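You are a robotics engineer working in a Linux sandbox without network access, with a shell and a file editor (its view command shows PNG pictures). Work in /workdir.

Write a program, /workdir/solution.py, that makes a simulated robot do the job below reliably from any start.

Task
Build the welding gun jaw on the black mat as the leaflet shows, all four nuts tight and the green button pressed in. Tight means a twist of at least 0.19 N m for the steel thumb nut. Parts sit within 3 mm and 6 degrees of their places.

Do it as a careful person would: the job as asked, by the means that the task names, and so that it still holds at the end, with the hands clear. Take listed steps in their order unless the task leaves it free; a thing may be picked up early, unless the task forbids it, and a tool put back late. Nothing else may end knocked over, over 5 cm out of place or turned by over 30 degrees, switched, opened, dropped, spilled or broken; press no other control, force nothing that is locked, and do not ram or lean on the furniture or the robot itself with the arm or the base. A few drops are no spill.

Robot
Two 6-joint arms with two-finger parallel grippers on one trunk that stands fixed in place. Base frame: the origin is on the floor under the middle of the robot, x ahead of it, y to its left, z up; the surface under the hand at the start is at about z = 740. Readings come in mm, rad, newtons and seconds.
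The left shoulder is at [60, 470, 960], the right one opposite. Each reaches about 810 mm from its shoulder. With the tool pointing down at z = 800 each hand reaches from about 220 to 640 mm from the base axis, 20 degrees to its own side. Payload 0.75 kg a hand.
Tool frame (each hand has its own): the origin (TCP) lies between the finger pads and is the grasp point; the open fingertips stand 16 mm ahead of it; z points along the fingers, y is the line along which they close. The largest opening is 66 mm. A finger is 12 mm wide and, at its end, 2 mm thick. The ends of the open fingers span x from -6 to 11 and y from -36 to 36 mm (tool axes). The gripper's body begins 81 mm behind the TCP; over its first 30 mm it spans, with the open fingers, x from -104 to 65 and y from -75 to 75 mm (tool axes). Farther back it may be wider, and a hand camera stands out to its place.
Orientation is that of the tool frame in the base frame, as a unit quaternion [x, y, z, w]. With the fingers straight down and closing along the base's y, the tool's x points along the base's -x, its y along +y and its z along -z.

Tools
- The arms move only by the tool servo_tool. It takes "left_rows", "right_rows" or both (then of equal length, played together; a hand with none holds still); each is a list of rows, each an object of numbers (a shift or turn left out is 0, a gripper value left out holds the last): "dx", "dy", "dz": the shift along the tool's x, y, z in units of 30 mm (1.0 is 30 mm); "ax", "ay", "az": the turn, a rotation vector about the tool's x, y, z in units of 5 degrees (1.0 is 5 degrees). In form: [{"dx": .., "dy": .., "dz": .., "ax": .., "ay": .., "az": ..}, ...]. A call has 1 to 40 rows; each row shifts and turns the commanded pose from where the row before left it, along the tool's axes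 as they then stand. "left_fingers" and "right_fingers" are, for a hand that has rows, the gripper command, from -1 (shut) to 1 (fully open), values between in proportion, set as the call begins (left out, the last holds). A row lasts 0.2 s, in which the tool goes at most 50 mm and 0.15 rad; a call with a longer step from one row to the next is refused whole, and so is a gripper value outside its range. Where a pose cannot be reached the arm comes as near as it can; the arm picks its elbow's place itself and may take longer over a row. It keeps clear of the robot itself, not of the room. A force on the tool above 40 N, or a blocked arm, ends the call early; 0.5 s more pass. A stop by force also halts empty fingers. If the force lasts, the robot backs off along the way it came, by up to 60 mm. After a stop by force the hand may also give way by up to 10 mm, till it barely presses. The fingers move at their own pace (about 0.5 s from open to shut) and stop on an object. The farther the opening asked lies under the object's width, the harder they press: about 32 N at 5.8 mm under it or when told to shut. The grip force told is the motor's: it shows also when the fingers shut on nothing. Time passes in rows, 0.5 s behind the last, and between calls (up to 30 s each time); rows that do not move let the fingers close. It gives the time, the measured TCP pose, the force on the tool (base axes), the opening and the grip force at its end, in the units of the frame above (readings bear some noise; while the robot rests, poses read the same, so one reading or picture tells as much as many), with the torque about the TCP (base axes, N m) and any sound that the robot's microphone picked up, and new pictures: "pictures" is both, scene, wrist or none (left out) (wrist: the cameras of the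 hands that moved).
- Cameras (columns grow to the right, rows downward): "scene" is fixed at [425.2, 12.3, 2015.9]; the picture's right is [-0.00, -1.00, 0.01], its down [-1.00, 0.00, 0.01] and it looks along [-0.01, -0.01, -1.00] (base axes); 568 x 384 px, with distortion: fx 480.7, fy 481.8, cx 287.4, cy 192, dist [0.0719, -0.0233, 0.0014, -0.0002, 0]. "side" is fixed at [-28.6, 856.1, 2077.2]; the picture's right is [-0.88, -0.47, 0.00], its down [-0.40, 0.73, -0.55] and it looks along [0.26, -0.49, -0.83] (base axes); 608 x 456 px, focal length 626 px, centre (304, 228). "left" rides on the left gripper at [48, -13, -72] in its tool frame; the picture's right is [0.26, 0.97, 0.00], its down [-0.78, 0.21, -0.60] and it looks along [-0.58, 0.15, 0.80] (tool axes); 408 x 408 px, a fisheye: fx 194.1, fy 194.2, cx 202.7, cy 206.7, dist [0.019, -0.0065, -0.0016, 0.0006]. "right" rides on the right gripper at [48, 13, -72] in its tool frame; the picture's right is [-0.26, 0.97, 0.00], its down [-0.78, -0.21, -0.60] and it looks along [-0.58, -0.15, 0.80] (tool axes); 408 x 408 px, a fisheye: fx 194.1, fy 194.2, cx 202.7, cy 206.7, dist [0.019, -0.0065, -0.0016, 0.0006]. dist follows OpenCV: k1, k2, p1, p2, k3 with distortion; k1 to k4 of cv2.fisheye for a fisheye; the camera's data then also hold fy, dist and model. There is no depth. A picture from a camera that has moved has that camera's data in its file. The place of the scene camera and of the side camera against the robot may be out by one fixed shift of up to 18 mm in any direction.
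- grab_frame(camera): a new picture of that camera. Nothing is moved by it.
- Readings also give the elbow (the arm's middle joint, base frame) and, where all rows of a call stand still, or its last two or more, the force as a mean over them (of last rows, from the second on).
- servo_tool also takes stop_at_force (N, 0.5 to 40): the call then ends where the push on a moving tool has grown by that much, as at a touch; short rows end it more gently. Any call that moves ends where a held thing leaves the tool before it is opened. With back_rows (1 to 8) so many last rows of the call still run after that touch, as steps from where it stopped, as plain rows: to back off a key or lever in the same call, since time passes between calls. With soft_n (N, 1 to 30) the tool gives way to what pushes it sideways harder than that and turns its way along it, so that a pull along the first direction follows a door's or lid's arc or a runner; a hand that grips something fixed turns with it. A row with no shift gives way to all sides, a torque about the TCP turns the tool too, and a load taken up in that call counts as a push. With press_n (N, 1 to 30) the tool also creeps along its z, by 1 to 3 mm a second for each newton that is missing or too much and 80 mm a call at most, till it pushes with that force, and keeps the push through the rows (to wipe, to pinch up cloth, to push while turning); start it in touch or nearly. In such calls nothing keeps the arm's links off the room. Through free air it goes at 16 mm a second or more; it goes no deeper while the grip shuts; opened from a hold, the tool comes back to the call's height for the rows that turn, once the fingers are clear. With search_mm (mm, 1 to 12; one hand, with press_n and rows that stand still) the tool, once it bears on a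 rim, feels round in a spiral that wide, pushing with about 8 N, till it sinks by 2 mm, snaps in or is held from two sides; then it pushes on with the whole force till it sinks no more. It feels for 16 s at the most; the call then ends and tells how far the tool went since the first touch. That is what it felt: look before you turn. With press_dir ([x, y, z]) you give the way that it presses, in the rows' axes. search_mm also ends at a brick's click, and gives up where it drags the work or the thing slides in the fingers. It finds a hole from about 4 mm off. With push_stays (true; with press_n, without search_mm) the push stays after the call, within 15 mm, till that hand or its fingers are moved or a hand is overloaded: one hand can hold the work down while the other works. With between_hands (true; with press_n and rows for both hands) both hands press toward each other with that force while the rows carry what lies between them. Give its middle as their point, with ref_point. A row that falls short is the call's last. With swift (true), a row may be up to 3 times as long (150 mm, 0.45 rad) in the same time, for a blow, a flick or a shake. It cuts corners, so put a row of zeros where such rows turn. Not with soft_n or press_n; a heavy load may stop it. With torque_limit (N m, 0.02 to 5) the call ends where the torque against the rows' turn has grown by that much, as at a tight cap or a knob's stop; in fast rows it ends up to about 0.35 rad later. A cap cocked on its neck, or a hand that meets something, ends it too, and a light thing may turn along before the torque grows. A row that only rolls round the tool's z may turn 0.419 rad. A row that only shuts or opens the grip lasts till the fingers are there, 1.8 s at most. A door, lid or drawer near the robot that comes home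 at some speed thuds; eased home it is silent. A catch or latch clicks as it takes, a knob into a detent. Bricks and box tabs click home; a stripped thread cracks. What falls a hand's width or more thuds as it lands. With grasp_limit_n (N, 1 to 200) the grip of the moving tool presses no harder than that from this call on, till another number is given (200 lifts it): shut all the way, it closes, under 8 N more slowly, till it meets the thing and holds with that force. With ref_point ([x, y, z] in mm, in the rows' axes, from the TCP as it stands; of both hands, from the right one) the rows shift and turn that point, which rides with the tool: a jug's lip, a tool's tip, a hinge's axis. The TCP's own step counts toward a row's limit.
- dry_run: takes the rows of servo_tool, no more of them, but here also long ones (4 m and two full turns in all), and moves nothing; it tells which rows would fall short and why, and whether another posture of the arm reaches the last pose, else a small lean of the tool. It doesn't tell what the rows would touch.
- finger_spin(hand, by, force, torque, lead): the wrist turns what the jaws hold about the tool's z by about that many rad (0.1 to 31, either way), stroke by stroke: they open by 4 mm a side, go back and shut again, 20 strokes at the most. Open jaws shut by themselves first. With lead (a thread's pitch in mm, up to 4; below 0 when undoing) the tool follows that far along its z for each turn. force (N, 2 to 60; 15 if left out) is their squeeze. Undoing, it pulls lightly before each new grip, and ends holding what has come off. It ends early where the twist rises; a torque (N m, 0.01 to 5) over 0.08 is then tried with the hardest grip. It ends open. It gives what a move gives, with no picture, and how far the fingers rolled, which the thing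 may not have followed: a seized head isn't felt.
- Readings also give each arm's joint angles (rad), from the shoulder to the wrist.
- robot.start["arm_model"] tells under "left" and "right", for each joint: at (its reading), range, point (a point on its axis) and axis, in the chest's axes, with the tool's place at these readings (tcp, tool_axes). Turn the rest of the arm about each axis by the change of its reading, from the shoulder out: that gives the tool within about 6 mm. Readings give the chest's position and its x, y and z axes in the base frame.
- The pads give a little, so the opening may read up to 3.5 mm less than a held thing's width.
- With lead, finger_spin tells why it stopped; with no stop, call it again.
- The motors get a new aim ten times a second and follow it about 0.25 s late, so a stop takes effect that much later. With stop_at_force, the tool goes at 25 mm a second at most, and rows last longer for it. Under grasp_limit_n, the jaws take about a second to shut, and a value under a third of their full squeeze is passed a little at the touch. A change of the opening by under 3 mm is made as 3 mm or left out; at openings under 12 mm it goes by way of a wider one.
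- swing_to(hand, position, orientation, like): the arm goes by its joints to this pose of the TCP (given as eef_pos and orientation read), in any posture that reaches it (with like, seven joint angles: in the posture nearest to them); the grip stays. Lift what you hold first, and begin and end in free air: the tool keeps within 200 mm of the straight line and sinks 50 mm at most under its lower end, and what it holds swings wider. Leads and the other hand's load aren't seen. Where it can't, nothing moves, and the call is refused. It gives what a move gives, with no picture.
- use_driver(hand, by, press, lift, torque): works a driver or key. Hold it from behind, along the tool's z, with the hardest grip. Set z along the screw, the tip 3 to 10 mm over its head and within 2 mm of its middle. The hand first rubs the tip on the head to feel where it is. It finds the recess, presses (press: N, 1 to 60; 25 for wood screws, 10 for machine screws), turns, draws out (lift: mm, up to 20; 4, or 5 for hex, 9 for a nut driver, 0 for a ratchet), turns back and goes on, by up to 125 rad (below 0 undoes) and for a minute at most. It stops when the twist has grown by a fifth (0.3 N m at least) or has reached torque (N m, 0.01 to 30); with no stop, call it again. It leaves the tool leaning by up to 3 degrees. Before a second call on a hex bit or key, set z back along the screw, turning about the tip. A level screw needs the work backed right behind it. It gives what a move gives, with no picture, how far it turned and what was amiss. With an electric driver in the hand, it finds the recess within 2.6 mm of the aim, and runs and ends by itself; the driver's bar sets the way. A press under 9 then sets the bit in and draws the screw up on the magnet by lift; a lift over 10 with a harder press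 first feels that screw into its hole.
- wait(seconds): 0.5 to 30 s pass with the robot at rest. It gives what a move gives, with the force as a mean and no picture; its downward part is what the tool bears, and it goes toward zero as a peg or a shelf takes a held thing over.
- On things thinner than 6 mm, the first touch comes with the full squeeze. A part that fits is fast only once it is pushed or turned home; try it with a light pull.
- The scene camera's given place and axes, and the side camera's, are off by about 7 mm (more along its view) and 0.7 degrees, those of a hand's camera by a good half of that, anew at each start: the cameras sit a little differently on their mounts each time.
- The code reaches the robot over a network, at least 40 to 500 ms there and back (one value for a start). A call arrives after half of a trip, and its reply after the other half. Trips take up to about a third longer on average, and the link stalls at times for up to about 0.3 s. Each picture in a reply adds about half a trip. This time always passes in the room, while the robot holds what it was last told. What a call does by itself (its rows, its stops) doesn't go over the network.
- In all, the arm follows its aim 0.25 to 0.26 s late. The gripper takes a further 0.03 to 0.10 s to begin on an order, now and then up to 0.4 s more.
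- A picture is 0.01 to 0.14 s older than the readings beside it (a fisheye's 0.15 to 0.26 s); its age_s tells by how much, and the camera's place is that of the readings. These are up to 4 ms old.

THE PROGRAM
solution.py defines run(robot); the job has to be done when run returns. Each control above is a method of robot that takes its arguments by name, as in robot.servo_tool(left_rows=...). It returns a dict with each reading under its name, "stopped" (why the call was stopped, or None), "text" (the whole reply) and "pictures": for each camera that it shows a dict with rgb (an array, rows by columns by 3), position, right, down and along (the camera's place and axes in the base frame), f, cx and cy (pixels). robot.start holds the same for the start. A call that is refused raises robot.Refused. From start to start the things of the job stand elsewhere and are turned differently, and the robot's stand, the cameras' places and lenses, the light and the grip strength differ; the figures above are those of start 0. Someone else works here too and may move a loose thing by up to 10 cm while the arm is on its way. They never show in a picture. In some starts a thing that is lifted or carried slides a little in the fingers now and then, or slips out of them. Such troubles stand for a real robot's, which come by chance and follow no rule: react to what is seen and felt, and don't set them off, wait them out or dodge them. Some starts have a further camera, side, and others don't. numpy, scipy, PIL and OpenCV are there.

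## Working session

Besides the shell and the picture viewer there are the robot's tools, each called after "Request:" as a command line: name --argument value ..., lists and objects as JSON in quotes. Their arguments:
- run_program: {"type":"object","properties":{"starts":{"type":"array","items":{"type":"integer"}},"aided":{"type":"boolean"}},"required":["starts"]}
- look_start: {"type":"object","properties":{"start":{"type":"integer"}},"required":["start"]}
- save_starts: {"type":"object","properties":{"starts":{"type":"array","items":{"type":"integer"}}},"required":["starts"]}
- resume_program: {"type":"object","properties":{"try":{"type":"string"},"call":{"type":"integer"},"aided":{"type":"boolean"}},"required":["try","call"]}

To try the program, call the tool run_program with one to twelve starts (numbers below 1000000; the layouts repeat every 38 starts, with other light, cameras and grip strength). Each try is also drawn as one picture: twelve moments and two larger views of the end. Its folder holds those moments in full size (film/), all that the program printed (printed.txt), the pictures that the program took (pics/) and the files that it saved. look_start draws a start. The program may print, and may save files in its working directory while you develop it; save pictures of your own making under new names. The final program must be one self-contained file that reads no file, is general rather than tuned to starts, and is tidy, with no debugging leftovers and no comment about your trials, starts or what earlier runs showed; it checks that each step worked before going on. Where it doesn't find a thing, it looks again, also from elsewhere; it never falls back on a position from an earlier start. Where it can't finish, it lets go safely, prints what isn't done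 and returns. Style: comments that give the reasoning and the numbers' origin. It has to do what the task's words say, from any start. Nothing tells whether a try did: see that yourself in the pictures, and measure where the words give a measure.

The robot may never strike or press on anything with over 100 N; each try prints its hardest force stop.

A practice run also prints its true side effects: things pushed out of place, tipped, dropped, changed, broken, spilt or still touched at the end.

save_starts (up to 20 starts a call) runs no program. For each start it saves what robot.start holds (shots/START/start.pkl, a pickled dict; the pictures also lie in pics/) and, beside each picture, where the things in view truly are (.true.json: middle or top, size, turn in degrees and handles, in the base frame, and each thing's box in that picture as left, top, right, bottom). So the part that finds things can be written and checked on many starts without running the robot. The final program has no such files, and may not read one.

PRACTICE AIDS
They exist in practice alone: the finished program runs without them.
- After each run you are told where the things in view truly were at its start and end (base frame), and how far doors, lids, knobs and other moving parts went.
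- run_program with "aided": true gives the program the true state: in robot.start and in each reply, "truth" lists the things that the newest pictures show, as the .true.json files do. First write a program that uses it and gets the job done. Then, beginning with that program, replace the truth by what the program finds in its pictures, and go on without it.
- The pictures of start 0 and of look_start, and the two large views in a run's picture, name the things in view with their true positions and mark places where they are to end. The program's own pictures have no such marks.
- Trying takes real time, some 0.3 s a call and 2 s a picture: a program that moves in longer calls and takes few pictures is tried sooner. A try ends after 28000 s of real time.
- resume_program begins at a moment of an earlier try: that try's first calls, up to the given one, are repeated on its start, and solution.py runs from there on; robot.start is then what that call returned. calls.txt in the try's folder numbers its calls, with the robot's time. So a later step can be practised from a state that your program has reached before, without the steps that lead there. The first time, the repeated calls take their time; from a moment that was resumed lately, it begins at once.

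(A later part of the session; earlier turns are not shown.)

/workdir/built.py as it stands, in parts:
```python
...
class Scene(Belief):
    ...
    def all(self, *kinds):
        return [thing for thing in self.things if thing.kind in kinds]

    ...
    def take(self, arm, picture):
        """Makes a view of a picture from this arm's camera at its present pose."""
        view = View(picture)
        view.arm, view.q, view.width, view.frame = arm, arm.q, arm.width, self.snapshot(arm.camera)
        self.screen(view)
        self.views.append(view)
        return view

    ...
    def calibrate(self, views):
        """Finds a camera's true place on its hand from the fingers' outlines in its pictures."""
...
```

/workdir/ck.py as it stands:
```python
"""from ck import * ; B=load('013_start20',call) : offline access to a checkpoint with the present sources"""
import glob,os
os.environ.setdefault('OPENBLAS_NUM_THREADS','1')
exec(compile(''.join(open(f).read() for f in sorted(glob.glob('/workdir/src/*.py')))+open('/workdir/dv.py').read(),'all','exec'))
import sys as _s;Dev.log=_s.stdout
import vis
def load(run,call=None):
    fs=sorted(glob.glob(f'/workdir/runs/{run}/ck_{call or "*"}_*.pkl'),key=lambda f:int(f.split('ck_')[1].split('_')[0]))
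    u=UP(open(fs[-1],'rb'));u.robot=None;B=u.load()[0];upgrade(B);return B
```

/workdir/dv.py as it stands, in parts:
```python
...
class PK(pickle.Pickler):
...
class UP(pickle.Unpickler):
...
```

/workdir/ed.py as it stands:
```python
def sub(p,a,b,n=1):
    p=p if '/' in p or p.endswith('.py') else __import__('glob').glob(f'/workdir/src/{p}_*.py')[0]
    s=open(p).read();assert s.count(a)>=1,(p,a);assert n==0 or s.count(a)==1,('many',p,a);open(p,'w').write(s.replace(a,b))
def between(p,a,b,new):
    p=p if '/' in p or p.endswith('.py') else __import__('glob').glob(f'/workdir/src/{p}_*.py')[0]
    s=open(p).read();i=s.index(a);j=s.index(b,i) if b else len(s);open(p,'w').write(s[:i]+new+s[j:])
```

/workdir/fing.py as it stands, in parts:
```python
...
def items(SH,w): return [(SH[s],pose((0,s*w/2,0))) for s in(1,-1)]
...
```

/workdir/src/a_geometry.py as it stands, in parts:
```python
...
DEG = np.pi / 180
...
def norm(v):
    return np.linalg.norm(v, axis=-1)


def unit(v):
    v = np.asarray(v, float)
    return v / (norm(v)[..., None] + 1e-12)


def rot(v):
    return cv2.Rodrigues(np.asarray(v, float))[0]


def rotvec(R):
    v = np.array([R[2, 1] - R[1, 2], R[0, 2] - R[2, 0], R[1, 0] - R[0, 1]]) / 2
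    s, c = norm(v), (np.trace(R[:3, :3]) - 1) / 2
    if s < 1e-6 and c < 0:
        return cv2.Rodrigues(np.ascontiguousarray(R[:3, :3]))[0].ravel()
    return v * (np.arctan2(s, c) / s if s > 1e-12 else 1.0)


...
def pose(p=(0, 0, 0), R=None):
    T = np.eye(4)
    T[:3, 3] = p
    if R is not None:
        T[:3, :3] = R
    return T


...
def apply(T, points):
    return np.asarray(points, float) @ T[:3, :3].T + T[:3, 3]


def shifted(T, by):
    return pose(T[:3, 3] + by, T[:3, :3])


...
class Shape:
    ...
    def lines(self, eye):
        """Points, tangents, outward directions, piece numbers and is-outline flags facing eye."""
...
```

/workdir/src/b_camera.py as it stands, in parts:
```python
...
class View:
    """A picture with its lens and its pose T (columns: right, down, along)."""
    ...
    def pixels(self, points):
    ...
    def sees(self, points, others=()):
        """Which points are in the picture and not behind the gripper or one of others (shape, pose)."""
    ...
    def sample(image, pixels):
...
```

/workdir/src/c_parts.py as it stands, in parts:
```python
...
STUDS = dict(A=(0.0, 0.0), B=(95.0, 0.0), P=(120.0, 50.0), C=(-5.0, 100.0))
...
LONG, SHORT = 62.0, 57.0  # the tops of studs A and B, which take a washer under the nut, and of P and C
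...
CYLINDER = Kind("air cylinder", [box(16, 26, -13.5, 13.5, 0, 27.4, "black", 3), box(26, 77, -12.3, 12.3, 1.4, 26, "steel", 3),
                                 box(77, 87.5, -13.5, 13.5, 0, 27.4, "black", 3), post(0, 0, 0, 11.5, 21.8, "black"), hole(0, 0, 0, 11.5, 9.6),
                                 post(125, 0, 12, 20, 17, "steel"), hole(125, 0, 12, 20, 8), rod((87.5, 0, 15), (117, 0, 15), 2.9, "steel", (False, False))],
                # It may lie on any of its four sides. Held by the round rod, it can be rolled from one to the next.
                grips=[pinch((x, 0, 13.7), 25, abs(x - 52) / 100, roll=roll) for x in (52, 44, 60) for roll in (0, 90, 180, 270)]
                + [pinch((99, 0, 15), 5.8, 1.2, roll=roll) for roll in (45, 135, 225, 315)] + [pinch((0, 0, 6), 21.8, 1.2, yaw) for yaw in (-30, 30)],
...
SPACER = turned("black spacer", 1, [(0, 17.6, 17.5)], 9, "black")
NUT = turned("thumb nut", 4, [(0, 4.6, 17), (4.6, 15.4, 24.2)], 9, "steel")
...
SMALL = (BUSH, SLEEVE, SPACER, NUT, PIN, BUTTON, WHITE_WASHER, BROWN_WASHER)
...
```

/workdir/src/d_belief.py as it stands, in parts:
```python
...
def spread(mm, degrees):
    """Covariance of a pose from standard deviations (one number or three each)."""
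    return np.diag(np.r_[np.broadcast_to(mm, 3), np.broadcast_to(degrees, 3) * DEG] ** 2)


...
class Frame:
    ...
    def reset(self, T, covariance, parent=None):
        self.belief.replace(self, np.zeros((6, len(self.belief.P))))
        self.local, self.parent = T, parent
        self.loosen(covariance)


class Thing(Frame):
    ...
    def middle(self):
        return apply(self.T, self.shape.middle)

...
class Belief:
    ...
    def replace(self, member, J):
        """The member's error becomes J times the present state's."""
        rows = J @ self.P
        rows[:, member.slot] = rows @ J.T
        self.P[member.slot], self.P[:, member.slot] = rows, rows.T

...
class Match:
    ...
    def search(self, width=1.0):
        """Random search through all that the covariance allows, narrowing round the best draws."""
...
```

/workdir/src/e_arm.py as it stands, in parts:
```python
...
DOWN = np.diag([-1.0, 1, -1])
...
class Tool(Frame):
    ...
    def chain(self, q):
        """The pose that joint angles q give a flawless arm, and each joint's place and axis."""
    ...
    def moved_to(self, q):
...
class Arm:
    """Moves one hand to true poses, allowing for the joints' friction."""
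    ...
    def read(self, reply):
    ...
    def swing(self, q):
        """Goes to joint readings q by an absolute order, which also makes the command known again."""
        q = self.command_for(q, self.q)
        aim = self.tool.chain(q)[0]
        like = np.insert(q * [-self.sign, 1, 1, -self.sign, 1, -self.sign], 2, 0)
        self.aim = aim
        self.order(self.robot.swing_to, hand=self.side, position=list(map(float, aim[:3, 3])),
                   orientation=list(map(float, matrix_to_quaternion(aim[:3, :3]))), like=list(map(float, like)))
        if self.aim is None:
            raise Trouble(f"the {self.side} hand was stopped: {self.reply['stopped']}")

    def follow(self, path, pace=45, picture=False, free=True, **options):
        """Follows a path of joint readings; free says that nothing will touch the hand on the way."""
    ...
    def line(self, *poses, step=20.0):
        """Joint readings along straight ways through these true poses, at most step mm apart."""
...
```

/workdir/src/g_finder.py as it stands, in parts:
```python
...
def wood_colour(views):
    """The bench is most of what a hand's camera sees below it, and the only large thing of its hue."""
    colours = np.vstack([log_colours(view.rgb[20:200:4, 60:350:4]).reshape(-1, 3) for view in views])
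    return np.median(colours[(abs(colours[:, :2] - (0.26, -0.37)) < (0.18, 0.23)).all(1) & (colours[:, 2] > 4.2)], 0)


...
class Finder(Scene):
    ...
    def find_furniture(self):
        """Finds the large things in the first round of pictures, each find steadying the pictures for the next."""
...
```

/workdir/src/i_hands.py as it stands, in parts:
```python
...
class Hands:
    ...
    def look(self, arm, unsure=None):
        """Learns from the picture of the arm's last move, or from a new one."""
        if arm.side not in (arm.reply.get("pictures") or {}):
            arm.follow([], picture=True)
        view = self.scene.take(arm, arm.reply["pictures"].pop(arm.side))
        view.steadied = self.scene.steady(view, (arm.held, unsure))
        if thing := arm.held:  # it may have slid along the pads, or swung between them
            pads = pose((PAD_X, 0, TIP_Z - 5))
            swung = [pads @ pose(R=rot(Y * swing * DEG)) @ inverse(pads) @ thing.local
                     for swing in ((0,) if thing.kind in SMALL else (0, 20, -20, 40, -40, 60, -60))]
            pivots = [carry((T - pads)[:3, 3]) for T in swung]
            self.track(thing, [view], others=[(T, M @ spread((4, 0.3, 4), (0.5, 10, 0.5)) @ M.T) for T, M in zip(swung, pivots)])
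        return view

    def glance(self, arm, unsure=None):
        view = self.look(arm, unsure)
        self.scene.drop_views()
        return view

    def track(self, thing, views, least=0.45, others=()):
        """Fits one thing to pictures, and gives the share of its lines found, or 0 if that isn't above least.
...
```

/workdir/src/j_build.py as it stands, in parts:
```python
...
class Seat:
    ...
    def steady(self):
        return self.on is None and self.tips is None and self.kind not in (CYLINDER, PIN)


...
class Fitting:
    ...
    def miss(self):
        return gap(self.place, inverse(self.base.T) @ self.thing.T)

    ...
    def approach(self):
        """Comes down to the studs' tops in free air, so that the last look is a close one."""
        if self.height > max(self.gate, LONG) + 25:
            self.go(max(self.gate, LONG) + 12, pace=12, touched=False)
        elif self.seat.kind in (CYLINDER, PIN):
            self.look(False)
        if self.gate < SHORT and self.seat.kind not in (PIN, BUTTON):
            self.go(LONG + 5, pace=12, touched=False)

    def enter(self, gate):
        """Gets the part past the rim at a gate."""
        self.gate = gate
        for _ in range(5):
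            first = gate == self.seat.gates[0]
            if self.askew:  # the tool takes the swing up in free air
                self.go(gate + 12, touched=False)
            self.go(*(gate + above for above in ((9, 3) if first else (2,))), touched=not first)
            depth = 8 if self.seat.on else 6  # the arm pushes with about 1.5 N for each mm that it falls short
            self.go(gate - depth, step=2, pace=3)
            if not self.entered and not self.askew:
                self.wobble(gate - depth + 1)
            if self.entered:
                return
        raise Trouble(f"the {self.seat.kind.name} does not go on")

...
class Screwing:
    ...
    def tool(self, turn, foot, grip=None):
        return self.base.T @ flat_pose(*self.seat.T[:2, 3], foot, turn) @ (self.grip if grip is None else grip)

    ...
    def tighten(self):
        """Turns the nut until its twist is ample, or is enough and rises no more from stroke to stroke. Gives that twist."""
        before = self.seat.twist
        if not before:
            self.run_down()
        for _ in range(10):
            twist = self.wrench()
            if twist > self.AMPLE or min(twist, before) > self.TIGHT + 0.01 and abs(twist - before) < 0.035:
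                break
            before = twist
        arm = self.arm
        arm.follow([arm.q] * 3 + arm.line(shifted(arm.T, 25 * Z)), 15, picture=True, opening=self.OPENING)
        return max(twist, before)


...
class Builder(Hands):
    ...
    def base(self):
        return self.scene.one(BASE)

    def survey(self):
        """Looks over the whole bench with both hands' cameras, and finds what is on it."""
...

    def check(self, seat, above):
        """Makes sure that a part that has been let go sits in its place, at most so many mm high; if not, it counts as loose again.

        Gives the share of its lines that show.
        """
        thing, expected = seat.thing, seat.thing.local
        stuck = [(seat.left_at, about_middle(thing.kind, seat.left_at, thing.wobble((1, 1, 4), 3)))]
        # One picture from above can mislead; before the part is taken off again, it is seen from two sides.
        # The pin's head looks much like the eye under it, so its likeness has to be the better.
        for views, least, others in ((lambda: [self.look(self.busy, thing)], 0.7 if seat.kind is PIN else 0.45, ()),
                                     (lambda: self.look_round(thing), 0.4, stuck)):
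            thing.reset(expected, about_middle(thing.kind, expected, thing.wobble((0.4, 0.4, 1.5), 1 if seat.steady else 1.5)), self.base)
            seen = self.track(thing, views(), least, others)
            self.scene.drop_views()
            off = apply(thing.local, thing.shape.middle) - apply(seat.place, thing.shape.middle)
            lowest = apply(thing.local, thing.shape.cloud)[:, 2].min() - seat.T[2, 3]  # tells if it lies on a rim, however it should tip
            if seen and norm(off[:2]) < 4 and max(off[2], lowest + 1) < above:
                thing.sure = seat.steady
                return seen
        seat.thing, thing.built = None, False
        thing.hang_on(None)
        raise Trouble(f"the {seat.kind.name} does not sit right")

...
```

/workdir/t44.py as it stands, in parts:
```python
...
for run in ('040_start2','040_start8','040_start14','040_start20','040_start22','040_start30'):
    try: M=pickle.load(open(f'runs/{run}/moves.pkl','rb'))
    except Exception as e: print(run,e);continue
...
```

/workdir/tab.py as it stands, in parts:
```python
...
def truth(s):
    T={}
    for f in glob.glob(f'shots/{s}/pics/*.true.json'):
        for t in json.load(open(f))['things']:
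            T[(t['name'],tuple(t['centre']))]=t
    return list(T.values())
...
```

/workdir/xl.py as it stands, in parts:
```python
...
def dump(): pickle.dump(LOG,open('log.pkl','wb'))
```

```bash
cd /workdir && cat src/f_eyes.py | sed -n 1,125p; sed -n 1,155p src/b_camera.py | grep -n "def \|class " ; sed -n 14,32p src/c_parts.py
```

```text
# ----------------------------------------------------------------------------------------------
# Following known things in the hand cameras' pictures
# ----------------------------------------------------------------------------------------------
RESTING = spread((0, 0, 0.3), (0.15, 0.15, 0))  # what is open about the height and lean of a thing on a level top
FINGER_KINDS = {side: Kind("finger", shape.pieces) for side, shape in FINGERS.items()}


class Scene(Belief):
    def __init__(self):
        super().__init__()
        self.things, self.views = [], []

    def put(self, kind, T, covariance, parent=None):
        self.things.append(Thing(self, kind, T, covariance, parent))
        return self.things[-1]

    def forget(self, thing):
        self.things.remove(thing)
        self.remove(thing)

    def all(self, *kinds):
        return [thing for thing in self.things if thing.kind in kinds]

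    def one(self, kind):
        return next(iter(self.all(kind)), None)

    def take(self, arm, picture):
        """Makes a view of a picture from this arm's camera at its present pose."""
        view = View(picture)
        view.arm, view.q, view.width, view.frame = arm, arm.q, arm.width, self.snapshot(arm.camera)
        self.screen(view)
        self.views.append(view)
        return view

    def screen(self, view):
        back = inverse(view.arm.camera.local)
        view.screens = [(shape, back @ T, 0.8) for shape, T in view.arm.pieces(view.width)[:3]]

    def drop_views(self):
        """Pictures hold only until something is moved."""
        while self.views:
            self.remove(self.views.pop().frame)

    def sightings(self, view, things, farthest=430, least=6):
        """(view, thing, lines) for those of things that show enough in a view."""
        things = [t for t in things if norm(t.middle - view.eye) < farthest + t.shape.radius]
        tables = [view.lines_of(t.shape, t.T) for t in things]
        tables = [some(lines, norm(lines["points"] - view.eye) < farthest) for lines in tables]
        if not tables:
            return []
        others = [(t.shape, t.T) for t in self.things if t.kind is not MAT]
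        seen = view.sees(np.vstack([lines["points"] for lines in tables]), others)
        parts = np.split(seen, np.cumsum([len(lines["points"]) for lines in tables])[:-1])
        return [(view, t, some(lines, ok)) for t, lines, ok in zip(things, tables, parts) if ok.sum() >= least]

    def fit(self, views, things, width=1.0, **limits):
        """The best match of things to views, or None if none of them shows."""
        sightings = [s for view in views for s in self.sightings(view, [t for t in things if t not in view.used], **limits)]
        if not sightings:
            return None
        match = Match(self, sightings)
        match.search(width)
        return match.refine()

    def calibrate(self, views):
        """Finds a camera's true place on its hand from the fingers' outlines in its pictures."""
        arm = views[0].arm
        for attempt in range(3):
            fingers, sightings = [], []
            for view in views:
                view.screens = []
                pair = [Thing(self, FINGER_KINDS[s], inverse(arm.camera.local) @ pose((0, s * view.width / 2, 0)), np.zeros((6, 6)), view.frame)
                        for s in (1, -1)]
                for finger in pair:
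                    # The finger is exactly known on the tool, so against the camera it has the mount's error.
                    against = arm.tool.slopes_against(arm.camera)
                    lever = arm.tool.T[:3, :3] @ (arm.camera.local @ finger.local)[:3, 3]
                    self.replace(finger, both(arm.camera.T[:3, :3].T) @ carry(lever) @ against)
                    lines = view.lines_of(finger.shape, finger.T)
                    axes = (view.T @ inverse(arm.camera.local))[:3, :3]
                    outward, height = lines["outward"] @ axes, apply(inverse(finger.T), lines["points"])[:, 2]
                    # Only the blade's and the knuckle's outlines stand against the bench.
                    clear = lines["outline"] & ((lines["piece"] == 0) & (height > -30) | (lines["piece"] == 1) & (outward[:, [0, 2]] > 0).all(1))
                    clear[clear] = view.sees(lines["points"][clear], [(f.shape, f.T) for f in pair])
                    sightings.append((view, finger, some(lines, clear)))
                fingers += pair
            match = Match(self, sightings)
            match.search(1.0 + 0.2 * attempt)
            good = match.refine((2.5, 2, 1.5, 1, 0.8, 0.6)).share() > 0.62
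            if good:
                match.keep()
                arm.camera.prior = self.P[arm.camera.slot, arm.camera.slot].copy()
            for finger in fingers:
                self.remove(finger)
            for view in views:
                self.screen(view)
                view.used -= set(fingers)
            if good:
                return match.share()
        return 0

    def steady(self, view, leave_out=()):
        """Corrects a view's pose (and with it the arm's) by the things that are known for sure."""
        things = [t for t in self.things if t.sure and t not in leave_out]
        for width in (1.0, 1.6):
            match = self.fit([view], things, width)
            if match is None:
                return False
            # A thing that has been moved, or is mostly hidden by something unknown, has to stay out of it.
            agreeing = [s for s in match.sightings if match.share(s[1]) > 0.35]
            if match.share() > 0.4 and agreeing:
                if len(agreeing) < len(match.sightings):
                    steps = [step for step, s in zip(match.steps.reshape(-1, 6), match.sightings) if match.share(s[1]) > 0.35]
                    match = Match(self, agreeing)
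                    match.steps = np.concatenate(steps)
                    match.lay()
                    match.refine((0.8, 0.6))
                match.keep()
                return match
        return False
6:def some(table, keep):
10:def log_colours(rgb):
15:def edge_field(tones, clarity):
24:def doubled(directions):
29:class View:
34:    def __init__(self, picture):
50:    def nearest_rotation(picture):
55:    def T(self):
59:    def eye(self):
62:    def pixels(self, points):
79:    def rays(self, pixels):
95:    def on_level(self, pixels, z):
99:    def inside(self, pixels, border=3):
106:    def sees(self, points, others=()):
116:    def lines_of(self, shape, T):
122:    def across(self, points, tangents):
131:    def sample(image, pixels):
140:    def edges_near(self, at, normals, reach, most=3):
154:    def clarity(self, slope):


class Kind:
    """A sort of thing. rests: the rotations in which it lies still on a level top.

    Turned parts have a profile of (z0, z1, diameter) steps; any turn about their z is as good as another.
    """

    def __init__(self, name, pieces, count=1, profile=None, grips=(), two_faced=False, rests=(np.eye(3),), mass=0.0):
        self.name, self.count, self.profile, self.grips, self.two_faced, self.mass = name, count, profile, grips, two_faced, mass
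        self.shape = Shape(*pieces)
        self.rests = list(rests)
        self.height = self.shape.cloud[:, 2].max()
        self.centre = grips[0][0][:3, 3] if grips else self.shape.middle  # of its mass

    def resting(self, R, x, y, level):
        """The pose with rotation R whose middle is over (x, y) and whose lowest point is on level."""
        middle = R @ self.shape.middle
        return pose((x - middle[0], y - middle[1], level - (self.shape.cloud @ R[2]).min()), R)
```

```bash
cd /workdir && cat dev.py | head -70; cat tab.py | head -20; grep -l "find_small" t*.py; ls shots | tr '\n' ' '
```

```text
import glob,pickle,json,sys,time,os
os.environ.setdefault('OPENBLAS_NUM_THREADS','1')
def _load():
    src=''.join(open(f).read() for f in sorted(glob.glob('/workdir/src/*.py')))
    if not os.path.exists('/workdir/built.py') or open('/workdir/built.py').read()!=src: open('/workdir/built.py','w').write(src)
_load()
from built import *
import vis
np.set_printoptions(precision=2,suppress=True,linewidth=170)
def draw(v,S,things=None,s=2,col=(255,0,255),im=None):
    if im is None: im=cv2.resize(v.rgb,None,fx=s,fy=s,interpolation=cv2.INTER_CUBIC)
    for _,t,L in S.sightings(v,S.things if things is None else things,farthest=700,least=1):
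        for p in v.pixels(L['points']):
            cv2.circle(im,tuple(np.round(((p+.5)*s-.5)*4).astype(int)),2,col,-1,cv2.LINE_AA,2)
    return im
def rect(v,T,x0,x1,y0,y1,z=0,res=0.25,grid=10):
    a,b=np.meshgrid(np.arange(x0,x1,res),np.arange(y1,y0,-res))
    P=apply(T,np.stack([a,b,a*0+z],-1));m=v.pixels(P).astype(np.float32)
    im=cv2.remap(v.rgb,m,None,cv2.INTER_CUBIC)
    if grid:
        for x in range(int(np.ceil(x0/grid))*grid,int(x1),grid):
            for y in range(int(np.ceil(y0/grid))*grid,int(y1),grid):
                cv2.circle(im,(int(round((x-x0)/res)),int(round((y1-y)/res))),2 if x or y else 4,(0,255,0) if x%(5*grid) or y%(5*grid) else (255,0,0),-1)
    return im
class Fake:
    def __init__(s,n): s.start=pickle.load(open(f'/workdir/shots/{n}/start.pkl','rb')) if isinstance(n,int) else n
def survey_data(s):
    return pickle.load(open(sorted(glob.glob(f'/workdir/runs/*_start{s}/survey.pkl'))[0],'rb'))
def replay(s):
    d=survey_data(s);S=Scene();F=Fake(d['start']);arms={h:Arm(F,S,h) for h in('left','right')}
    for side,r in d['log']:
        arms[side].read(r);S.take(arms[side],r['pictures'][side])
    return S,arms,d
def big(s):
    d=survey_data(s);S=Finder();F=Fake(d['start']);arms={h:Arm(F,S,h) for h in('left','right')}
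    for side,r in d['log']:
        arms[side].read(r);S.take(arms[side],r['pictures'][side])
    for a in arms.values():
        vs=[v for v in S.views if v.arm is a];a.wood=wood_colour(vs);S.calibrate(vs[:2])
    assert S.find_furniture()
    for k in S.lacking((MAT,TRAY,STRAIGHT,HOOKED,TOP,STRIP,CYLINDER,RACK,LEAFLET)): print('   MISSING',k.name)
    return S,arms,d
import json,glob,collections,pickle,numpy as np
def truth(s):
    T={}
    for f in glob.glob(f'shots/{s}/pics/*.true.json'):
        for t in json.load(open(f))['things']:
            T[(t['name'],tuple(t['centre']))]=t
    return list(T.values())
if __name__=='__main__':
    D=collections.defaultdict(list)
    for s in range(38):
        for t in truth(s): D[t['name']].append((s,t))
    for n,l in D.items():
        print('==',n,len(l),l[0][1]['size'], set(k for _,t in l for k in t))
        print('; '.join(f"{s}:{t['centre'][0]:.0f},{t['centre'][1]:.0f},{t['centre'][2]:.0f} y{t['yaw']:.0f}"+(f" T{t['tilt']}" if t['tilt'] else '') for s,t in l))
t20.py
t31.py
t65.py
0 1 10 11 12 13 14 15 16 17 18 19 2 20 21 22 23 24 25 26 27 28 29 3 30 31 32 33 34 35 36 37 4 5 6 7 8 9 
```

```bash
cd /workdir && cat t65.py; python3 - <<'EOF'
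import tab
for s in range(38):
    T=tab.truth(s)
    small=[t for t in T if any(w in t['name'] for w in('sleeve','bush','spacer','nut','pin','button'))]
    out=[f"{t['name'].split()[-1]}({t['centre'][0]:.0f},{t['centre'][1]:.0f},{t['centre'][2]:.0f})" for t in small if t['centre'][0]<240 or (t['centre'][2]>760 and t['centre'][0]<400)]
    print(s,len(small),*out)
EOF
```

```text
# find_small on the survey, old oddities/identify against new
from dev import *
import tab,copy,re
old=''.join(open(f).read() for f in sorted(glob.glob('/workdir/src_bak7/g_*.py')))
import built;ns=dict(vars(built));exec(old,ns);OF=ns['Finder']
NAME={WHITE_WASHER:'white thrust washer',BROWN_WASHER:'brown insulating washer',BUSH:'brass pivot bush',SLEEVE:'white insulating sleeve',SPACER:'black spacer',PIN:'steel link pin',BUTTON:'green trigger button'}
for s in map(int,sys.argv[1:]):
    S,arms,d=big(s);T=tab.truth(s);R=Relief(S.views);line=f'{s}'
    for ver in ('old','new'):
        if ver=='old': S.oddities=lambda *a:OF.oddities(S,*a);S.identify=lambda *a:OF.identify(S,*a)
        else: del S.oddities,S.identify
        S.unknown=[];t=time.process_time();S.find_small(R)
        wrong=[t.kind.name.split()[1]+'?'*int(t.doubtful) for t in S.all(*NAME) if all(norm(x['centre']-t.middle)>12 for x in T if x['name']==NAME[t.kind]) and any(x['name']==NAME[t.kind] for x in T)]
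        line+=f" | {ver} lack {[k.name.split()[1] for k in S.lacking(SMALL)]} wrong {wrong} doubt {sum(t.doubtful for t in S.things)} unk {len(S.unknown)} {time.process_time()-t:.0f}s"
        for t in S.all(*SMALL): S.forget(t)
    print(line,flush=True)
0 6 sleeve(351,378,773)
1 6 sleeve(362,170,773) spacer(222,237,749)
2 6
3 6
4 6
5 6
6 6
7 6 bush(348,357,773)
8 6 sleeve(225,384,773)
9 6
10 6 sleeve(299,302,761)
11 6
12 6
13 6
14 6
15 6
16 6 bush(397,350,773) spacer(227,423,749)
17 6
18 6 bush(225,310,755)
19 6
20 6 bush(204,187,755)
21 6
22 6
23 6
24 6 sleeve(301,266,773)
25 6
26 6 sleeve(206,314,755) spacer(386,269,767)
27 6
28 6
29 6
30 6 sleeve(349,248,773) spacer(352,309,767)
31 6 bush(355,-79,773)
32 6
33 6 sleeve(252,286,763)
34 6
35 6 sleeve(211,181,755) bush(313,391,761) button(217,364,749)
36 6 sleeve(379,210,773) sleeve(233,150,746) bush(217,231,755) button(212,-29,749)
37 6
```

```bash
cd /workdir && mkdir -p cache && cat > fc.py <<'EOF'
# caches the scene after find_furniture: fc.py run...
from ck import *
class Fake:
    def __init__(s,n): s.start=n
def cached(run):
    u=UP(open(f'cache/{run}.pkl','rb'));u.robot=None;return u.load()
if __name__=='__main__':
  for run in sys.argv[1:]:
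    d=pickle.load(open(f'runs/{run}/survey.pkl','rb'));S=Finder();F=Fake(d['start']);arms={h:Arm(F,S,h) for h in('left','right')}
    for side,r in d['log']:
        arms[side].read(r);S.take(arms[side],r['pictures'][side])
    for a in arms.values():
        vs=[v for v in S.views if v.arm is a];a.wood=wood_colour(vs);any(S.calibrate(vs[k:k+2]) for k in range(0,len(vs)-1,2));a.robot=None;a.reply=None
    assert S.find_furniture()
    PK(open(f'cache/{run}.pkl','wb')).dump(S);print(run,len(S.views),flush=True)
EOF
df -h /workdir | tail -1
(python3 fc.py 056_start84 056_start102 056_start111 056_start100 056_start94 056_start98 056_start87 056_start93 042_start0 042_start7 042_start16 > fc1.log 2>&1 &) ; (python3 fc.py 042_start20 042_start30 042_start31 043_start33 047_start1 047_start10 039_start24 040_start8 056_start103 056_start110 056_start91 > fc2.log 2>&1 &); sleep 1; sed -n 60,140p src/d_belief.py
```

```text
/dev/vda        252G   16G   66G  19% /
    def reset(self, T, covariance, parent=None):
        self.belief.replace(self, np.zeros((6, len(self.belief.P))))
        self.local, self.parent = T, parent
        self.loosen(covariance)


class Thing(Frame):
    def __init__(self, belief, kind, T, covariance, parent=None):
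        super().__init__(belief, T, covariance, parent)
        self.kind, self.shape = kind, kind.shape
        self.sure = True  # its pose is good enough to steady a picture by
        self.doubtful = False  # it may be a chance likeness
        self.built = False
        self.missed = 0  # how often the fingers have shut on nothing where it seemed to be
        self.legs = 0  # how often it has been put down on the bench

    @property
    def middle(self):
        return apply(self.T, self.shape.middle)

    @property
    def cloud(self):
        return apply(self.T, self.shape.cloud)

    def wobble(self, mm, degrees):
        """A covariance for this thing; a turned part's spin about its own axis never shows, so it gets none."""
        keep = np.eye(6)
        if self.kind.profile:
            keep[3:, 3:] -= np.outer(self.local[:3, 2], self.local[:3, 2])
        return keep @ spread(mm, degrees) @ keep


class Belief:
    def __init__(self):
        self.P = np.zeros((0, 0))
        self.members = []
        self.random = np.random.default_rng(0)

    def add(self, member, covariance):
        n = len(self.P)
        member.slot, member.prior = slice(n, n + len(covariance)), covariance
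        self.P = np.pad(self.P, (0, len(covariance)))
        self.P[member.slot, member.slot] = covariance
        self.members.append(member)

    def remove(self, member):
        self.members.remove(member)
        keep = np.delete(np.arange(len(self.P)), member.slot)
        self.P, n = self.P[np.ix_(keep, keep)], 0
        for other in self.members:
            size = other.slot.stop - other.slot.start
            other.slot, n = slice(n, n + size), n + size

    def replace(self, member, J):
        """The member's error becomes J times the present state's."""
        rows = J @ self.P
        rows[:, member.slot] = rows @ J.T
        self.P[member.slot], self.P[:, member.slot] = rows, rows.T

    def absorb(self, step):
        for member in self.members:
            member.absorb(step[member.slot])

    def observe(self, J, miss, sigma):
        """A direct measurement: J times the state's error equals miss, give or take sigma."""
        PJ = self.P @ J.T
        gain = np.linalg.solve(J @ PJ + np.diag(np.broadcast_to(sigma, len(J)) ** 2), PJ.T).T
        self.P -= gain @ PJ.T
        self.absorb(gain @ miss)

    def snapshot(self, frame):
        """A new frame that keeps frame's present pose, and still gains from all that is learned later."""
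        copy = Frame(self, np.eye(4), np.zeros((6, 6)), frame)
        copy.hang_on(None)
        return copy


class Match:
    """Fits the lines of some things to the edges in some pictures; keep() then teaches the filter.

    sightings: (view, thing, lines) triples. The unknowns are the shift and turn of each thing
```

```bash
cd /workdir && sed -n 29,48p src/b_camera.py; sed -n 106,139p src/b_camera.py; cat > t71.py <<'EOF'
from ck import *
import json
def pic(run,call):
    f=glob.glob(f'runs/{run}/pics/{call:03d}_[lr]*.png')
    if not f: return None
    c=json.load(open(f[0][:-4]+'.json'));c['rgb']=cv2.imread(f[0])[...,::-1].copy();return c
def shades(B,view):
    foot=apply(B.base.T,(*STUDS['C'],0));others=[(t.shape,t.T) for t in B.scene.all(CYLINDER)]
    side=3.7*np.array([rot(Z*turn*DEG)@unit((view.eye-foot)*(1,1,0)) for turn in (-30,0,30)])
    out=[]
    for heights in (np.arange(24,34),np.arange(43,53)):
        points=(foot+side+heights[:,None,None]*Z).reshape(-1,3)
        points=points[view.sees(points,others)]
        out.append(View.sample(view.rgb.mean(2,dtype=np.float32),view.pixels(points)[None]).mean() if len(points)>9 else np.nan)
    return out
if __name__=='__main__':
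  for run in sorted(os.path.basename(d) for d in glob.glob('runs/056_*')+glob.glob('runs/047_*')):
    L=open(f'runs/{run}/log.txt').read();line=run
    for seat in (10,11):
        m=re.search(r'\[(\d+) \d+s\] SEAT %d '%seat,L)
        if not m: continue
        c=int(m[1]);B=load(run,c);p=pic(run,c)
        if p is None: continue
        v=B.scene.take(B.busy,p);lo,hi=shades(B,v);line+=f'  | {"absent" if seat==10 else "present"} {lo:.0f} {hi:.0f} {lo/hi:.2f}'
    print(line,flush=True)
EOF
python3 t71.py
```

```text
class View:
    """A picture with its lens and its pose T (columns: right, down, along)."""
    # Brightness and two colour differences; colour counts double, since shadows hardly change it.
    MIX = np.array([[0.33, 0.34, 0.33], [1.0, 0.0, -1.0], [-0.6, 1.2, -0.6]], np.float32)

    def __init__(self, picture):
        self.rgb = np.asarray(picture["rgb"])
        self.told = pose(picture["position"], self.nearest_rotation(picture))
        self.frame = None  # the filter's estimate of the pose, once there is one
        self.used = set()  # the things whose edges in this picture the filter has had
        self.focal = np.array([picture["f"], picture.get("fy", picture["f"])])
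        self.centre = np.array([picture["cx"], picture["cy"]])
        self.fisheye = picture.get("model") == "fisheye"
        self.dist = np.asarray(picture.get("dist", np.zeros(5)), float)
        self.screens = []  # (shape, pose in the camera's frame, margin) of the camera's own gripper
        self.tones = self.rgb.astype(np.float32) @ self.MIX.T
        # Most of a picture is even, so its usual slope is the grain that an edge has to stand out of.
        middle = cv2.blur(self.tones[40:200, 100:300], (3, 1))
        self.grain = float(np.percentile(norm(middle[2:] - middle[:-2]) / 2, 40))

    def sees(self, points, others=()):
        """Which points are in the picture and not behind the gripper or one of others (shape, pose)."""
        ok = self.inside(self.pixels(points))
        screens = [(shape, self.T @ T, margin) for shape, T, margin in self.screens]
        for shape, T, margin in screens + [(shape, T, -0.35) for shape, T in others]:
            if ok.any():
                back = inverse(T)
                ok[ok] = ~shape.hides(apply(back, points[ok]), apply(back, self.eye), margin)
        return ok

    def lines_of(self, shape, T):
        """The lines of a shape at pose T that face this camera, in the base frame."""
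        lines = shape.lines(apply(inverse(T), self.eye))
        lines.update(points=apply(T, lines["points"]), tangents=lines["tangents"] @ T[:3, :3].T, outward=lines["outward"] @ T[:3, :3].T)
        return some(lines, lines["facing"] & (norm(np.cross(lines["tangents"], unit(lines["points"] - self.eye))) > 0.2))

    def across(self, points, tangents):
        """Pixels, their lines' normals in the picture, and px along that normal per mm of shift."""
        at = self.pixels(points)
        slopes = (self.pixels(points[:, None] + 0.05 * np.eye(3)) - at[:, None]) / 0.05
        run = unit(np.einsum("nij,ni->nj", slopes, tangents))
        normals = run[:, ::-1] * (1, -1)
        return at, normals, np.einsum("nij,nj->ni", slopes, normals)

    @staticmethod
    def sample(image, pixels):
        flat = pixels.reshape(-1, 2).astype(np.float32)
        count = len(flat)
        flat = np.vstack([flat, np.zeros((-count % 256, 2), np.float32)]).reshape(-1, 256, 2)
        if not count:
            return np.zeros(pixels.shape[:-1] + image.shape[2:], image.dtype)
        values = cv2.remap(image, flat, None, cv2.INTER_LINEAR, borderMode=cv2.BORDER_REPLICATE)
        return values.reshape(-1, *image.shape[2:])[:count].reshape(pixels.shape[:-1] + image.shape[2:])

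047_start1  | absent 111 121 0.92  | present 36 35 1.02
047_start10  | present 150 116 1.29
047_start13  | absent 71 69 1.03
047_start19  | present 116 212 0.55
047_start21  | absent 146 138 1.06  | present 199 217 0.92
047_start25  | present 51 75 0.68
047_start28  | absent 100 102 0.99  | present 145 149 0.98
047_start3  | absent 147 149 0.98  | present 96 99 0.97
047_start32  | absent 79 75 1.06
047_start37  | absent 130 198 0.66  | present 44 50 0.88
047_start4  | present 58 76 0.76
047_start9
056_start100
056_start102
056_start103  | absent 89 88 1.01  | present 88 146 0.60
056_start110  | absent nan 146 nan  | present 89 89 1.00
056_start111
056_start82  | absent 58 42 1.38  | present 177 198 0.90
056_start84
056_start87  | absent 70 67 1.05  | present 124 129 0.96
056_start91  | absent 76 104 0.73
056_start93  | absent 139 134 1.04  | present 150 237 0.63
056_start94  | absent 31 43 0.72  | present 143 154 0.93
056_start98
```

```bash
cd /workdir && python3 - <<'EOF'
s=open('t71.py').read()
s=s.replace('''def pic(run,call):
    f=glob.glob(f'runs/{run}/pics/{call:03d}_[lr]*.png')
    if not f: return None
    c=json.load(open(f[0][:-4]+'.json'));c['rgb']=cv2.imread(f[0])[...,::-1].copy();return c''','''_J={}
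def pic(run,arm,q=None):
    if run not in _J: _J[run]=[(f,json.load(open(f))) for f in sorted(glob.glob(f'runs/{run}/pics/*_[lr]*t.json'))]
    T=arm.tool.chain(arm.q if q is None else q)[0]@arm.lens_box
    d,f,c=min(((norm(T[:3,3]-c['position'])+100*norm(T[:3,0]-c['right']),f,c) for f,c in _J[run]),key=lambda e:e[0])
    if d>2: return None
    return dict(c,rgb=cv2.imread(f[:-5]+'.png')[...,::-1].copy(),file=f)''').replace("p=pic(run,c)","p=pic(run,B.busy)")
s=s.replace("for seat in (10,11):","for seat in (10,11):").replace("        m=re.search","        m=re.search").replace("        if not m: continue\n        c=int(m[1])","        if not m: continue\n        c=int(m[1])")
open('t71.py','w').write(s)
EOF
python3 t71.py; cat fc1.log fc2.log | wc -l
```

```text
047_start1  | absent 31 68 0.46  | present 14 100 0.14
047_start10  | absent 30 60 0.50  | present 25 177 0.14
047_start13  | absent 40 60 0.67  | present 18 167 0.11
047_start19  | absent 33 65 0.51  | present 53 49 1.08
047_start21  | absent 62 98 0.63  | present 24 178 0.13
047_start25  | present 12 164 0.08
047_start28  | absent 56 109 0.51  | present 11 71 0.15
047_start3  | absent 34 67 0.51  | present 20 168 0.12
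047_start32  | absent 36 72 0.50  | present 20 170 0.12
047_start37  | absent 50 102 0.49  | present 57 72 0.79
047_start4  | absent 36 89 0.40  | present 5 56 0.09
047_start9
056_start100  | absent 37 74 0.51  | present 52 47 1.10
056_start102
056_start103  | absent 44 84 0.53  | present 18 159 0.12
056_start110  | absent nan 158 nan  | present 70 85 0.83
056_start111  | absent 27 51 0.52  | present 23 154 0.15
056_start82  | absent 22 58 0.39  | present 18 162 0.11
056_start84
056_start87  | absent 44 75 0.59  | present 10 48 0.21
056_start91  | absent 42 73 0.57  | present 17 169 0.10
056_start93  | absent 28 56 0.49  | present 12 74 0.16
056_start94  | absent 26 97 0.27  | present 9 124 0.07
056_start98  | absent 20 43 0.46
6
```

```bash
cd /workdir && cat > p4.py <<'EOF'
from ed import *
sub('j','''    def check(self, seat, above):''','''    def sheathed(self, view):
        """Whether stud C is dark as far up as the spacer reaches, and bright above. In dim light, black on black shows no lines."""
        foot, others = apply(self.base.T, (*STUDS["C"], 0)), [(thing.shape, thing.T) for thing in self.scene.all(CYLINDER)]
        side = 3.7 * np.array([rot(Z * turn * DEG) @ unit((view.eye - foot) * (1, 1, 0)) for turn in (-30, 0, 30)])
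        lights = []
        for heights in (np.arange(24, 34), np.arange(43, 53)):
            points = (foot + side + heights[:, None, None] * Z).reshape(-1, 3)
            lights.append(View.sample(view.tones[..., 0], view.pixels(points[view.sees(points, others)])))
        # The spacer has about 0.15 of the stud's brightness; a bare stud is half as bright below as above.
        return min(map(len, lights)) > 9 and lights[0].mean() < 0.25 * lights[1].mean()

    def check(self, seat, above):''')
sub('j','''            seen = self.track(thing, views(), least, others)
''','''            seen = self.track(thing, views(), least, others) or seat.kind is SPACER and any(map(self.sheathed, self.scene.views))
''')
EOF
python3 p4.py; cat > t72.py <<'EOF'
from t71 import *
def replay(run,ck,calls):
    B=load(run,ck);M={m['call']:m for m in pickle.load(open(f'runs/{run}/moves.pkl','rb'))};out=[]
    for c in calls:
        if c not in M: continue
        m=M[c];a=next(a for a in B.arms if a.side==m['side']);p=pic(run,a,m['q'])
        if p is None: continue
        a.tool.moved_to(m['q']);a.width=replay.width;v=B.scene.take(a,p);v.steadied=B.scene.steady(v);v.call=c;out.append(v)
    return B,out
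replay.width=66
if __name__=='__main__':
    B,vs=replay('056_start98',271,[284,285,286,290,291,292,293,294])
    for v in vs: print(v.call,np.round(shades(B,v)),B.sheathed(v))
    for run in ('047_start19','047_start37','056_start100','056_start110'):
        c=int(re.search(r'\[(\d+) \d+s\] SEAT 11 ',open(f'runs/{run}/log.txt').read())[1]);B=load(run,c);p=pic(run,B.busy);print(run,c,p['file'],B.busy.width,B.busy.T[:3,3].round(),B.seats[10].thing.middle.round())
EOF
python3 t72.py
```

```text
284 [ 12. 122.] True
285 [ 15. 108.] True
286 [11. 67.] True
290 [17. 59.] False
291 [ 8. 93.] True
292 [26. 63.] False
293 [ 16. 124.] True
294 [ 9. 56.] True
047_start19 285 runs/047_start19/pics/332_left.json 33.5 [575. 275. 799.] [578. 266. 771.]
047_start37 264 runs/047_start37/pics/310_left.json 33.6 [507. 237. 803.] [507. 227. 772.]
056_start100 325 runs/056_start100/pics/376_left.json 24.5 [512. -60. 799.] [518. -69. 772.]
056_start110 314 runs/056_start110/pics/364_left.json 33.6 [582.  45. 811.] [589.  34. 772.]
```

```bash
cd /workdir && cat > t73.py <<'EOF'
import pickle,sys,numpy as np,glob,re
np.set_printoptions(precision=1,suppress=True,linewidth=220);D=np.pi/180
for d in sorted(glob.glob('runs/056_*')):
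    M=pickle.load(open(d+'/moves.pkl','rb'));L=open(d+'/log.txt').read()
    cs=sorted({int(s):int(c) for c,s in reversed(re.findall(r'\[(\d+) \d+s\] SEAT (\d+) ',L))}.items())
    if len(cs)<10: continue
    row=[]
    for s,c in cs[2::1]:
        ms=[m for m in M if c<m['call']<=c+8 and m['side']=='left' and m['free']]
        row.append(ms[-1]['learned'].mean(0)[1:3]/D if ms else [np.nan]*2)
    row=np.array(row);print(d[9:],'sh',row[:,0]);print(' '*len(d[9:]),'el',row[:,1])
EOF
python3 t73.py; cat fc1.log fc2.log | wc -l
```

```text
start100 sh [-0.  -0.2  0.1  nan -0.3 -0.1  nan  nan -0.1  0.   nan  0.1  0.4  0.2  0.2  0.1 -0.3  0.1]
         el [-0.1  0.3  0.1  nan -0.1  0.3  nan  nan  0.1 -0.   nan -0.  -0.3 -0.2  0.1  0.1  0.   0. ]
start103 sh [ 0.2  0.4  0.1  0.1  0.2  0.4  0.3  0.2  0.1 -0.2 -0.  -0.   0.1 -0.2 -0.3  0.5  0.8  0.7]
         el [ 0.1 -0.3 -0.3 -0.1 -0.2 -0.5 -0.3 -0.2 -0.1  0.3  0.   0.  -0.4 -0.  -0.5 -0.4 -2.3 -0.7]
start110 sh [ 0.8  0.2  nan  0.2  0.1 -0.   0.1  nan  0.1  0.1  nan -0.   0.3 -0.   0.2  0.2  0.1  0.2]
         el [-0.9 -0.1  nan -0.1 -0.1  0.1 -0.3  nan -0.3  0.   nan  0.3 -0.7 -0.1 -0.2 -0.1 -0.1  0.1]
start111 sh [ 0.   0.2  0.1 -0.1 -0.1  0.  -0.2  0.1 -0.   0.2  0.   0.1  0.3  0.  -0.3 -1.1 -1.1 -1.4]
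         el [ 0.2  0.4  0.4  0.3 -0.2  0.   0.   0.1 -0.  -0.3 -0.  -0.  -0.1  0.2 -0.5 -0.3 -1.  -1.7]
start82 sh [-0.   0.1  0.1  0.3  0.1  0.1  0.2  0.3  0.3  0.2  0.2  0.1 -0.1  0.   0.3  0.5  0.3 -0.3]
        el [ 0.1  0.6 -0.1 -0.4 -0.3  0.  -0.2 -0.2 -0.4 -0.1 -0.1  0.2  0.3 -0.   0.1 -0.5 -0.7  0.4]
start87 sh [ 0.1  0.3  0.1  0.   0.3  0.3  0.4  0.1  0.2  0.2  0.  -0.1  0.3  0.1 -0.4 -1.1 -0.2]
        el [ 0.1 -0.2 -0.2  0.1 -0.3 -0.4 -0.1  0.3  0.1 -0.   0.1  0.2 -0.2 -0.1 -0.5 -0.8 -1.1]
start91 sh [ 0.   0.4  0.2 -0.1  0.2  0.1  0.1  0.1 -0.3  0.  -0.1 -0.2  0.2  0.1 -0.2 -0.9 -0.7 -0.2]
        el [ 0.1 -0.5 -0.1  0.1 -0.2  0.1  0.2 -0.2  0.9  0.1  0.1 -0.1 -0.3 -0.4 -0.1  0.4  0.5  0.9]
start93 sh [ 0.   0.3  0.   0.  -0.1 -0.1 -0.   0.2 -0.1 -0.1  0.1 -0.1  0.  -0.2  0.5 -0.2  nan -0.2]
        el [-0.2 -0.4 -0.2 -0.2  0.2  0.3  0.1 -0.   0.3  0.1 -0.   0.2  0.3  0.2 -0.   1.   nan -0.4]
start94 sh [ 0.1  0.3  0.1 -0.  -0.1  0.4  0.1  nan  0.1  0.   0.1 -0.1 -0.2 -0.1  0.2  0.5  0.2 -0.2]
        el [ 0.2  0.1 -0.2  0.2 -0.1  0.   0.   nan  0.1  0.1  0.1 -0.   0.2  0.1  0.2  0.1 -0.7  0.4]
start98 sh [ 0.5  0.4  0.3  0.  -0.1  0.1  0.   0.1  0.3]
        el [-0.7 -0.5 -0.2 -0.1 -0.1  0.2 -0.1 -0.1 -0.5]
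11
```

```bash
cd /workdir && python3 - <<'EOF'
import glob,re,collections
C=collections.Counter();N=collections.Counter();miss=[]
for f in sorted(glob.glob('runs/056_*/log.txt')+glob.glob('runs/047_*/log.txt')):
    held=None;L=open(f).read().split('\n');seat=None
    for i,l in enumerate(L):
        if ' SEAT ' in l: seat=l.split()[3]
        m=re.search(r'track (.*) 0.00',l)
        if m and any(' gate ' in x for x in L[i+1:i+3]) and m[1] not in('black spacer',): C[m[1]]+=1;print(f[5:17],l[:50])
        m=re.search(r'gate ([\d.]+) h ([\d.]+) miss \[ *(\S+) +(\S+)',l)
        if m and 0<float(m[2])-float(m[1])<7: miss.append((float(m[3])**2+float(m[4])**2)**.5)
import numpy as np;print(len(miss),np.percentile(miss,[50,75,90,95,98,100]))
EOF
```

```text
047_start3/l [353 1082s]    track link pin 0.00
056_start87/ [554 1843s]    track thumb nut 0.00
056_start87/ [555 1847s]    track thumb nut 0.00
544 [ 1.15790455  1.8205013   2.75114609  3.59585884  5.15204822 85.42998303]
```

```bash
cd /workdir && cat > p5.py <<'EOF'
from ed import *
sub('i','''        if thing := arm.held:  # it may have slid along the pads, or swung between them
''','''        if thing := arm.held:  # it may have slid along the pads, or swung between them; the spacer shows too little to tell
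''')
sub('i','(0,) if thing.kind in SMALL else','(0,) if thing.kind is SPACER else')
sub('e','''        """Goes to joint readings q by an absolute order, which also makes the command known again."""
''','''        """Goes to joint readings q by an absolute order, which also makes the command known again.

        Over many rows it strays from the reckoned one, so what has been learned of a shift of the whole play is void.
        """
        self.learned, self.droop = self.learned - self.learned.mean(0), np.zeros(6)
''')
sub('j','''        arm.follow([arm.q] * 3 + arm.line(shifted(arm.T, 25 * Z)), 15, picture=True, opening=self.OPENING)
        return''','''        arm.follow([arm.q] * 3 + arm.line(shifted(arm.T, 25 * Z)), 15, opening=self.OPENING)
        arm.aim = None  # so many strokes leave the command up to 10 mm from the reckoned one
        return''')
sub('j','max(self.gate, LONG) + 25:','max(self.gate, LONG) + 18:')
sub('j','''        for _ in range(5):
            first = gate == self.seat.gates[0]
''','''        first = gate == self.seat.gates[0]
        for attempt in range(6):
''')
sub('j','''            depth = 8 if''','''            if first and attempt < 2 and norm(self.miss[:2]) > 3.5:  # that far off, it would meet the rim and swing in the pads
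                continue
            depth = 8 if''')
EOF
python3 p5.py; cat > t74.py <<'EOF'
from t72 import *
B=load('056_start87',544);a=B.arms[0];nut=min((t for t in B.scene.all(NUT) if not t.built),key=lambda t:norm(t.middle-(419,351,749)))
M={m['call']:m for m in pickle.load(open('runs/056_start87/moves.pkl','rb'))}
a.held=nut;nut.sure=False;a.width=24
L=pose((2.6,0,11.54),DOWN)@pose(-NUT.shape.middle);nut.reset(L,spread(1,1),a.tool)
for c in (551,554,555):
    a.tool.moved_to(M[c]['q']);a.reply=dict(pictures=dict(left=pic('056_start87',a)));v=B.glance(a)
    print(c,nut in v.used,apply(nut.local,NUT.shape.middle),rotvec(nut.local[:3,:3]@DOWN.T)/DEG)
EOF
python3 t74.py; grep -n "arm.follow(\[arm.q\] \* 3 + arm.line(shifted(arm.T, 25" -A3 src/j_build.py; cat fc1.log fc2.log | wc -l
```

```text
[0 0s]    o0 l 0.80 s1.5 n5 F[-0.17  0.3  -2.9 ] w24.0 z796 cpu0.1
551 True [ 2.75  0.16 10.87] [-0.17  0.63  0.01]
[0 0s]    o1 l 0.83 s1.8 n5 F[-0.17  0.3  -2.9 ] w24.0 z814 cpu0.1
554 True [2.6  0.22 7.68] [ 0.69 34.94 -0.62]
[0 0s]    o2 l 0.83 s1.8 n5 F[-0.17  0.3  -2.9 ] w24.0 z813 cpu0.1
555 True [3.27 0.23 5.79] [-0.11 34.17 -0.37]
293:        arm.follow([arm.q] * 3 + arm.line(shifted(arm.T, 25 * Z)), 15, opening=self.OPENING)
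294-        arm.aim = None  # so many strokes leave the command up to 10 mm from the reckoned one
295-        return max(twist, before)
296-
18
```

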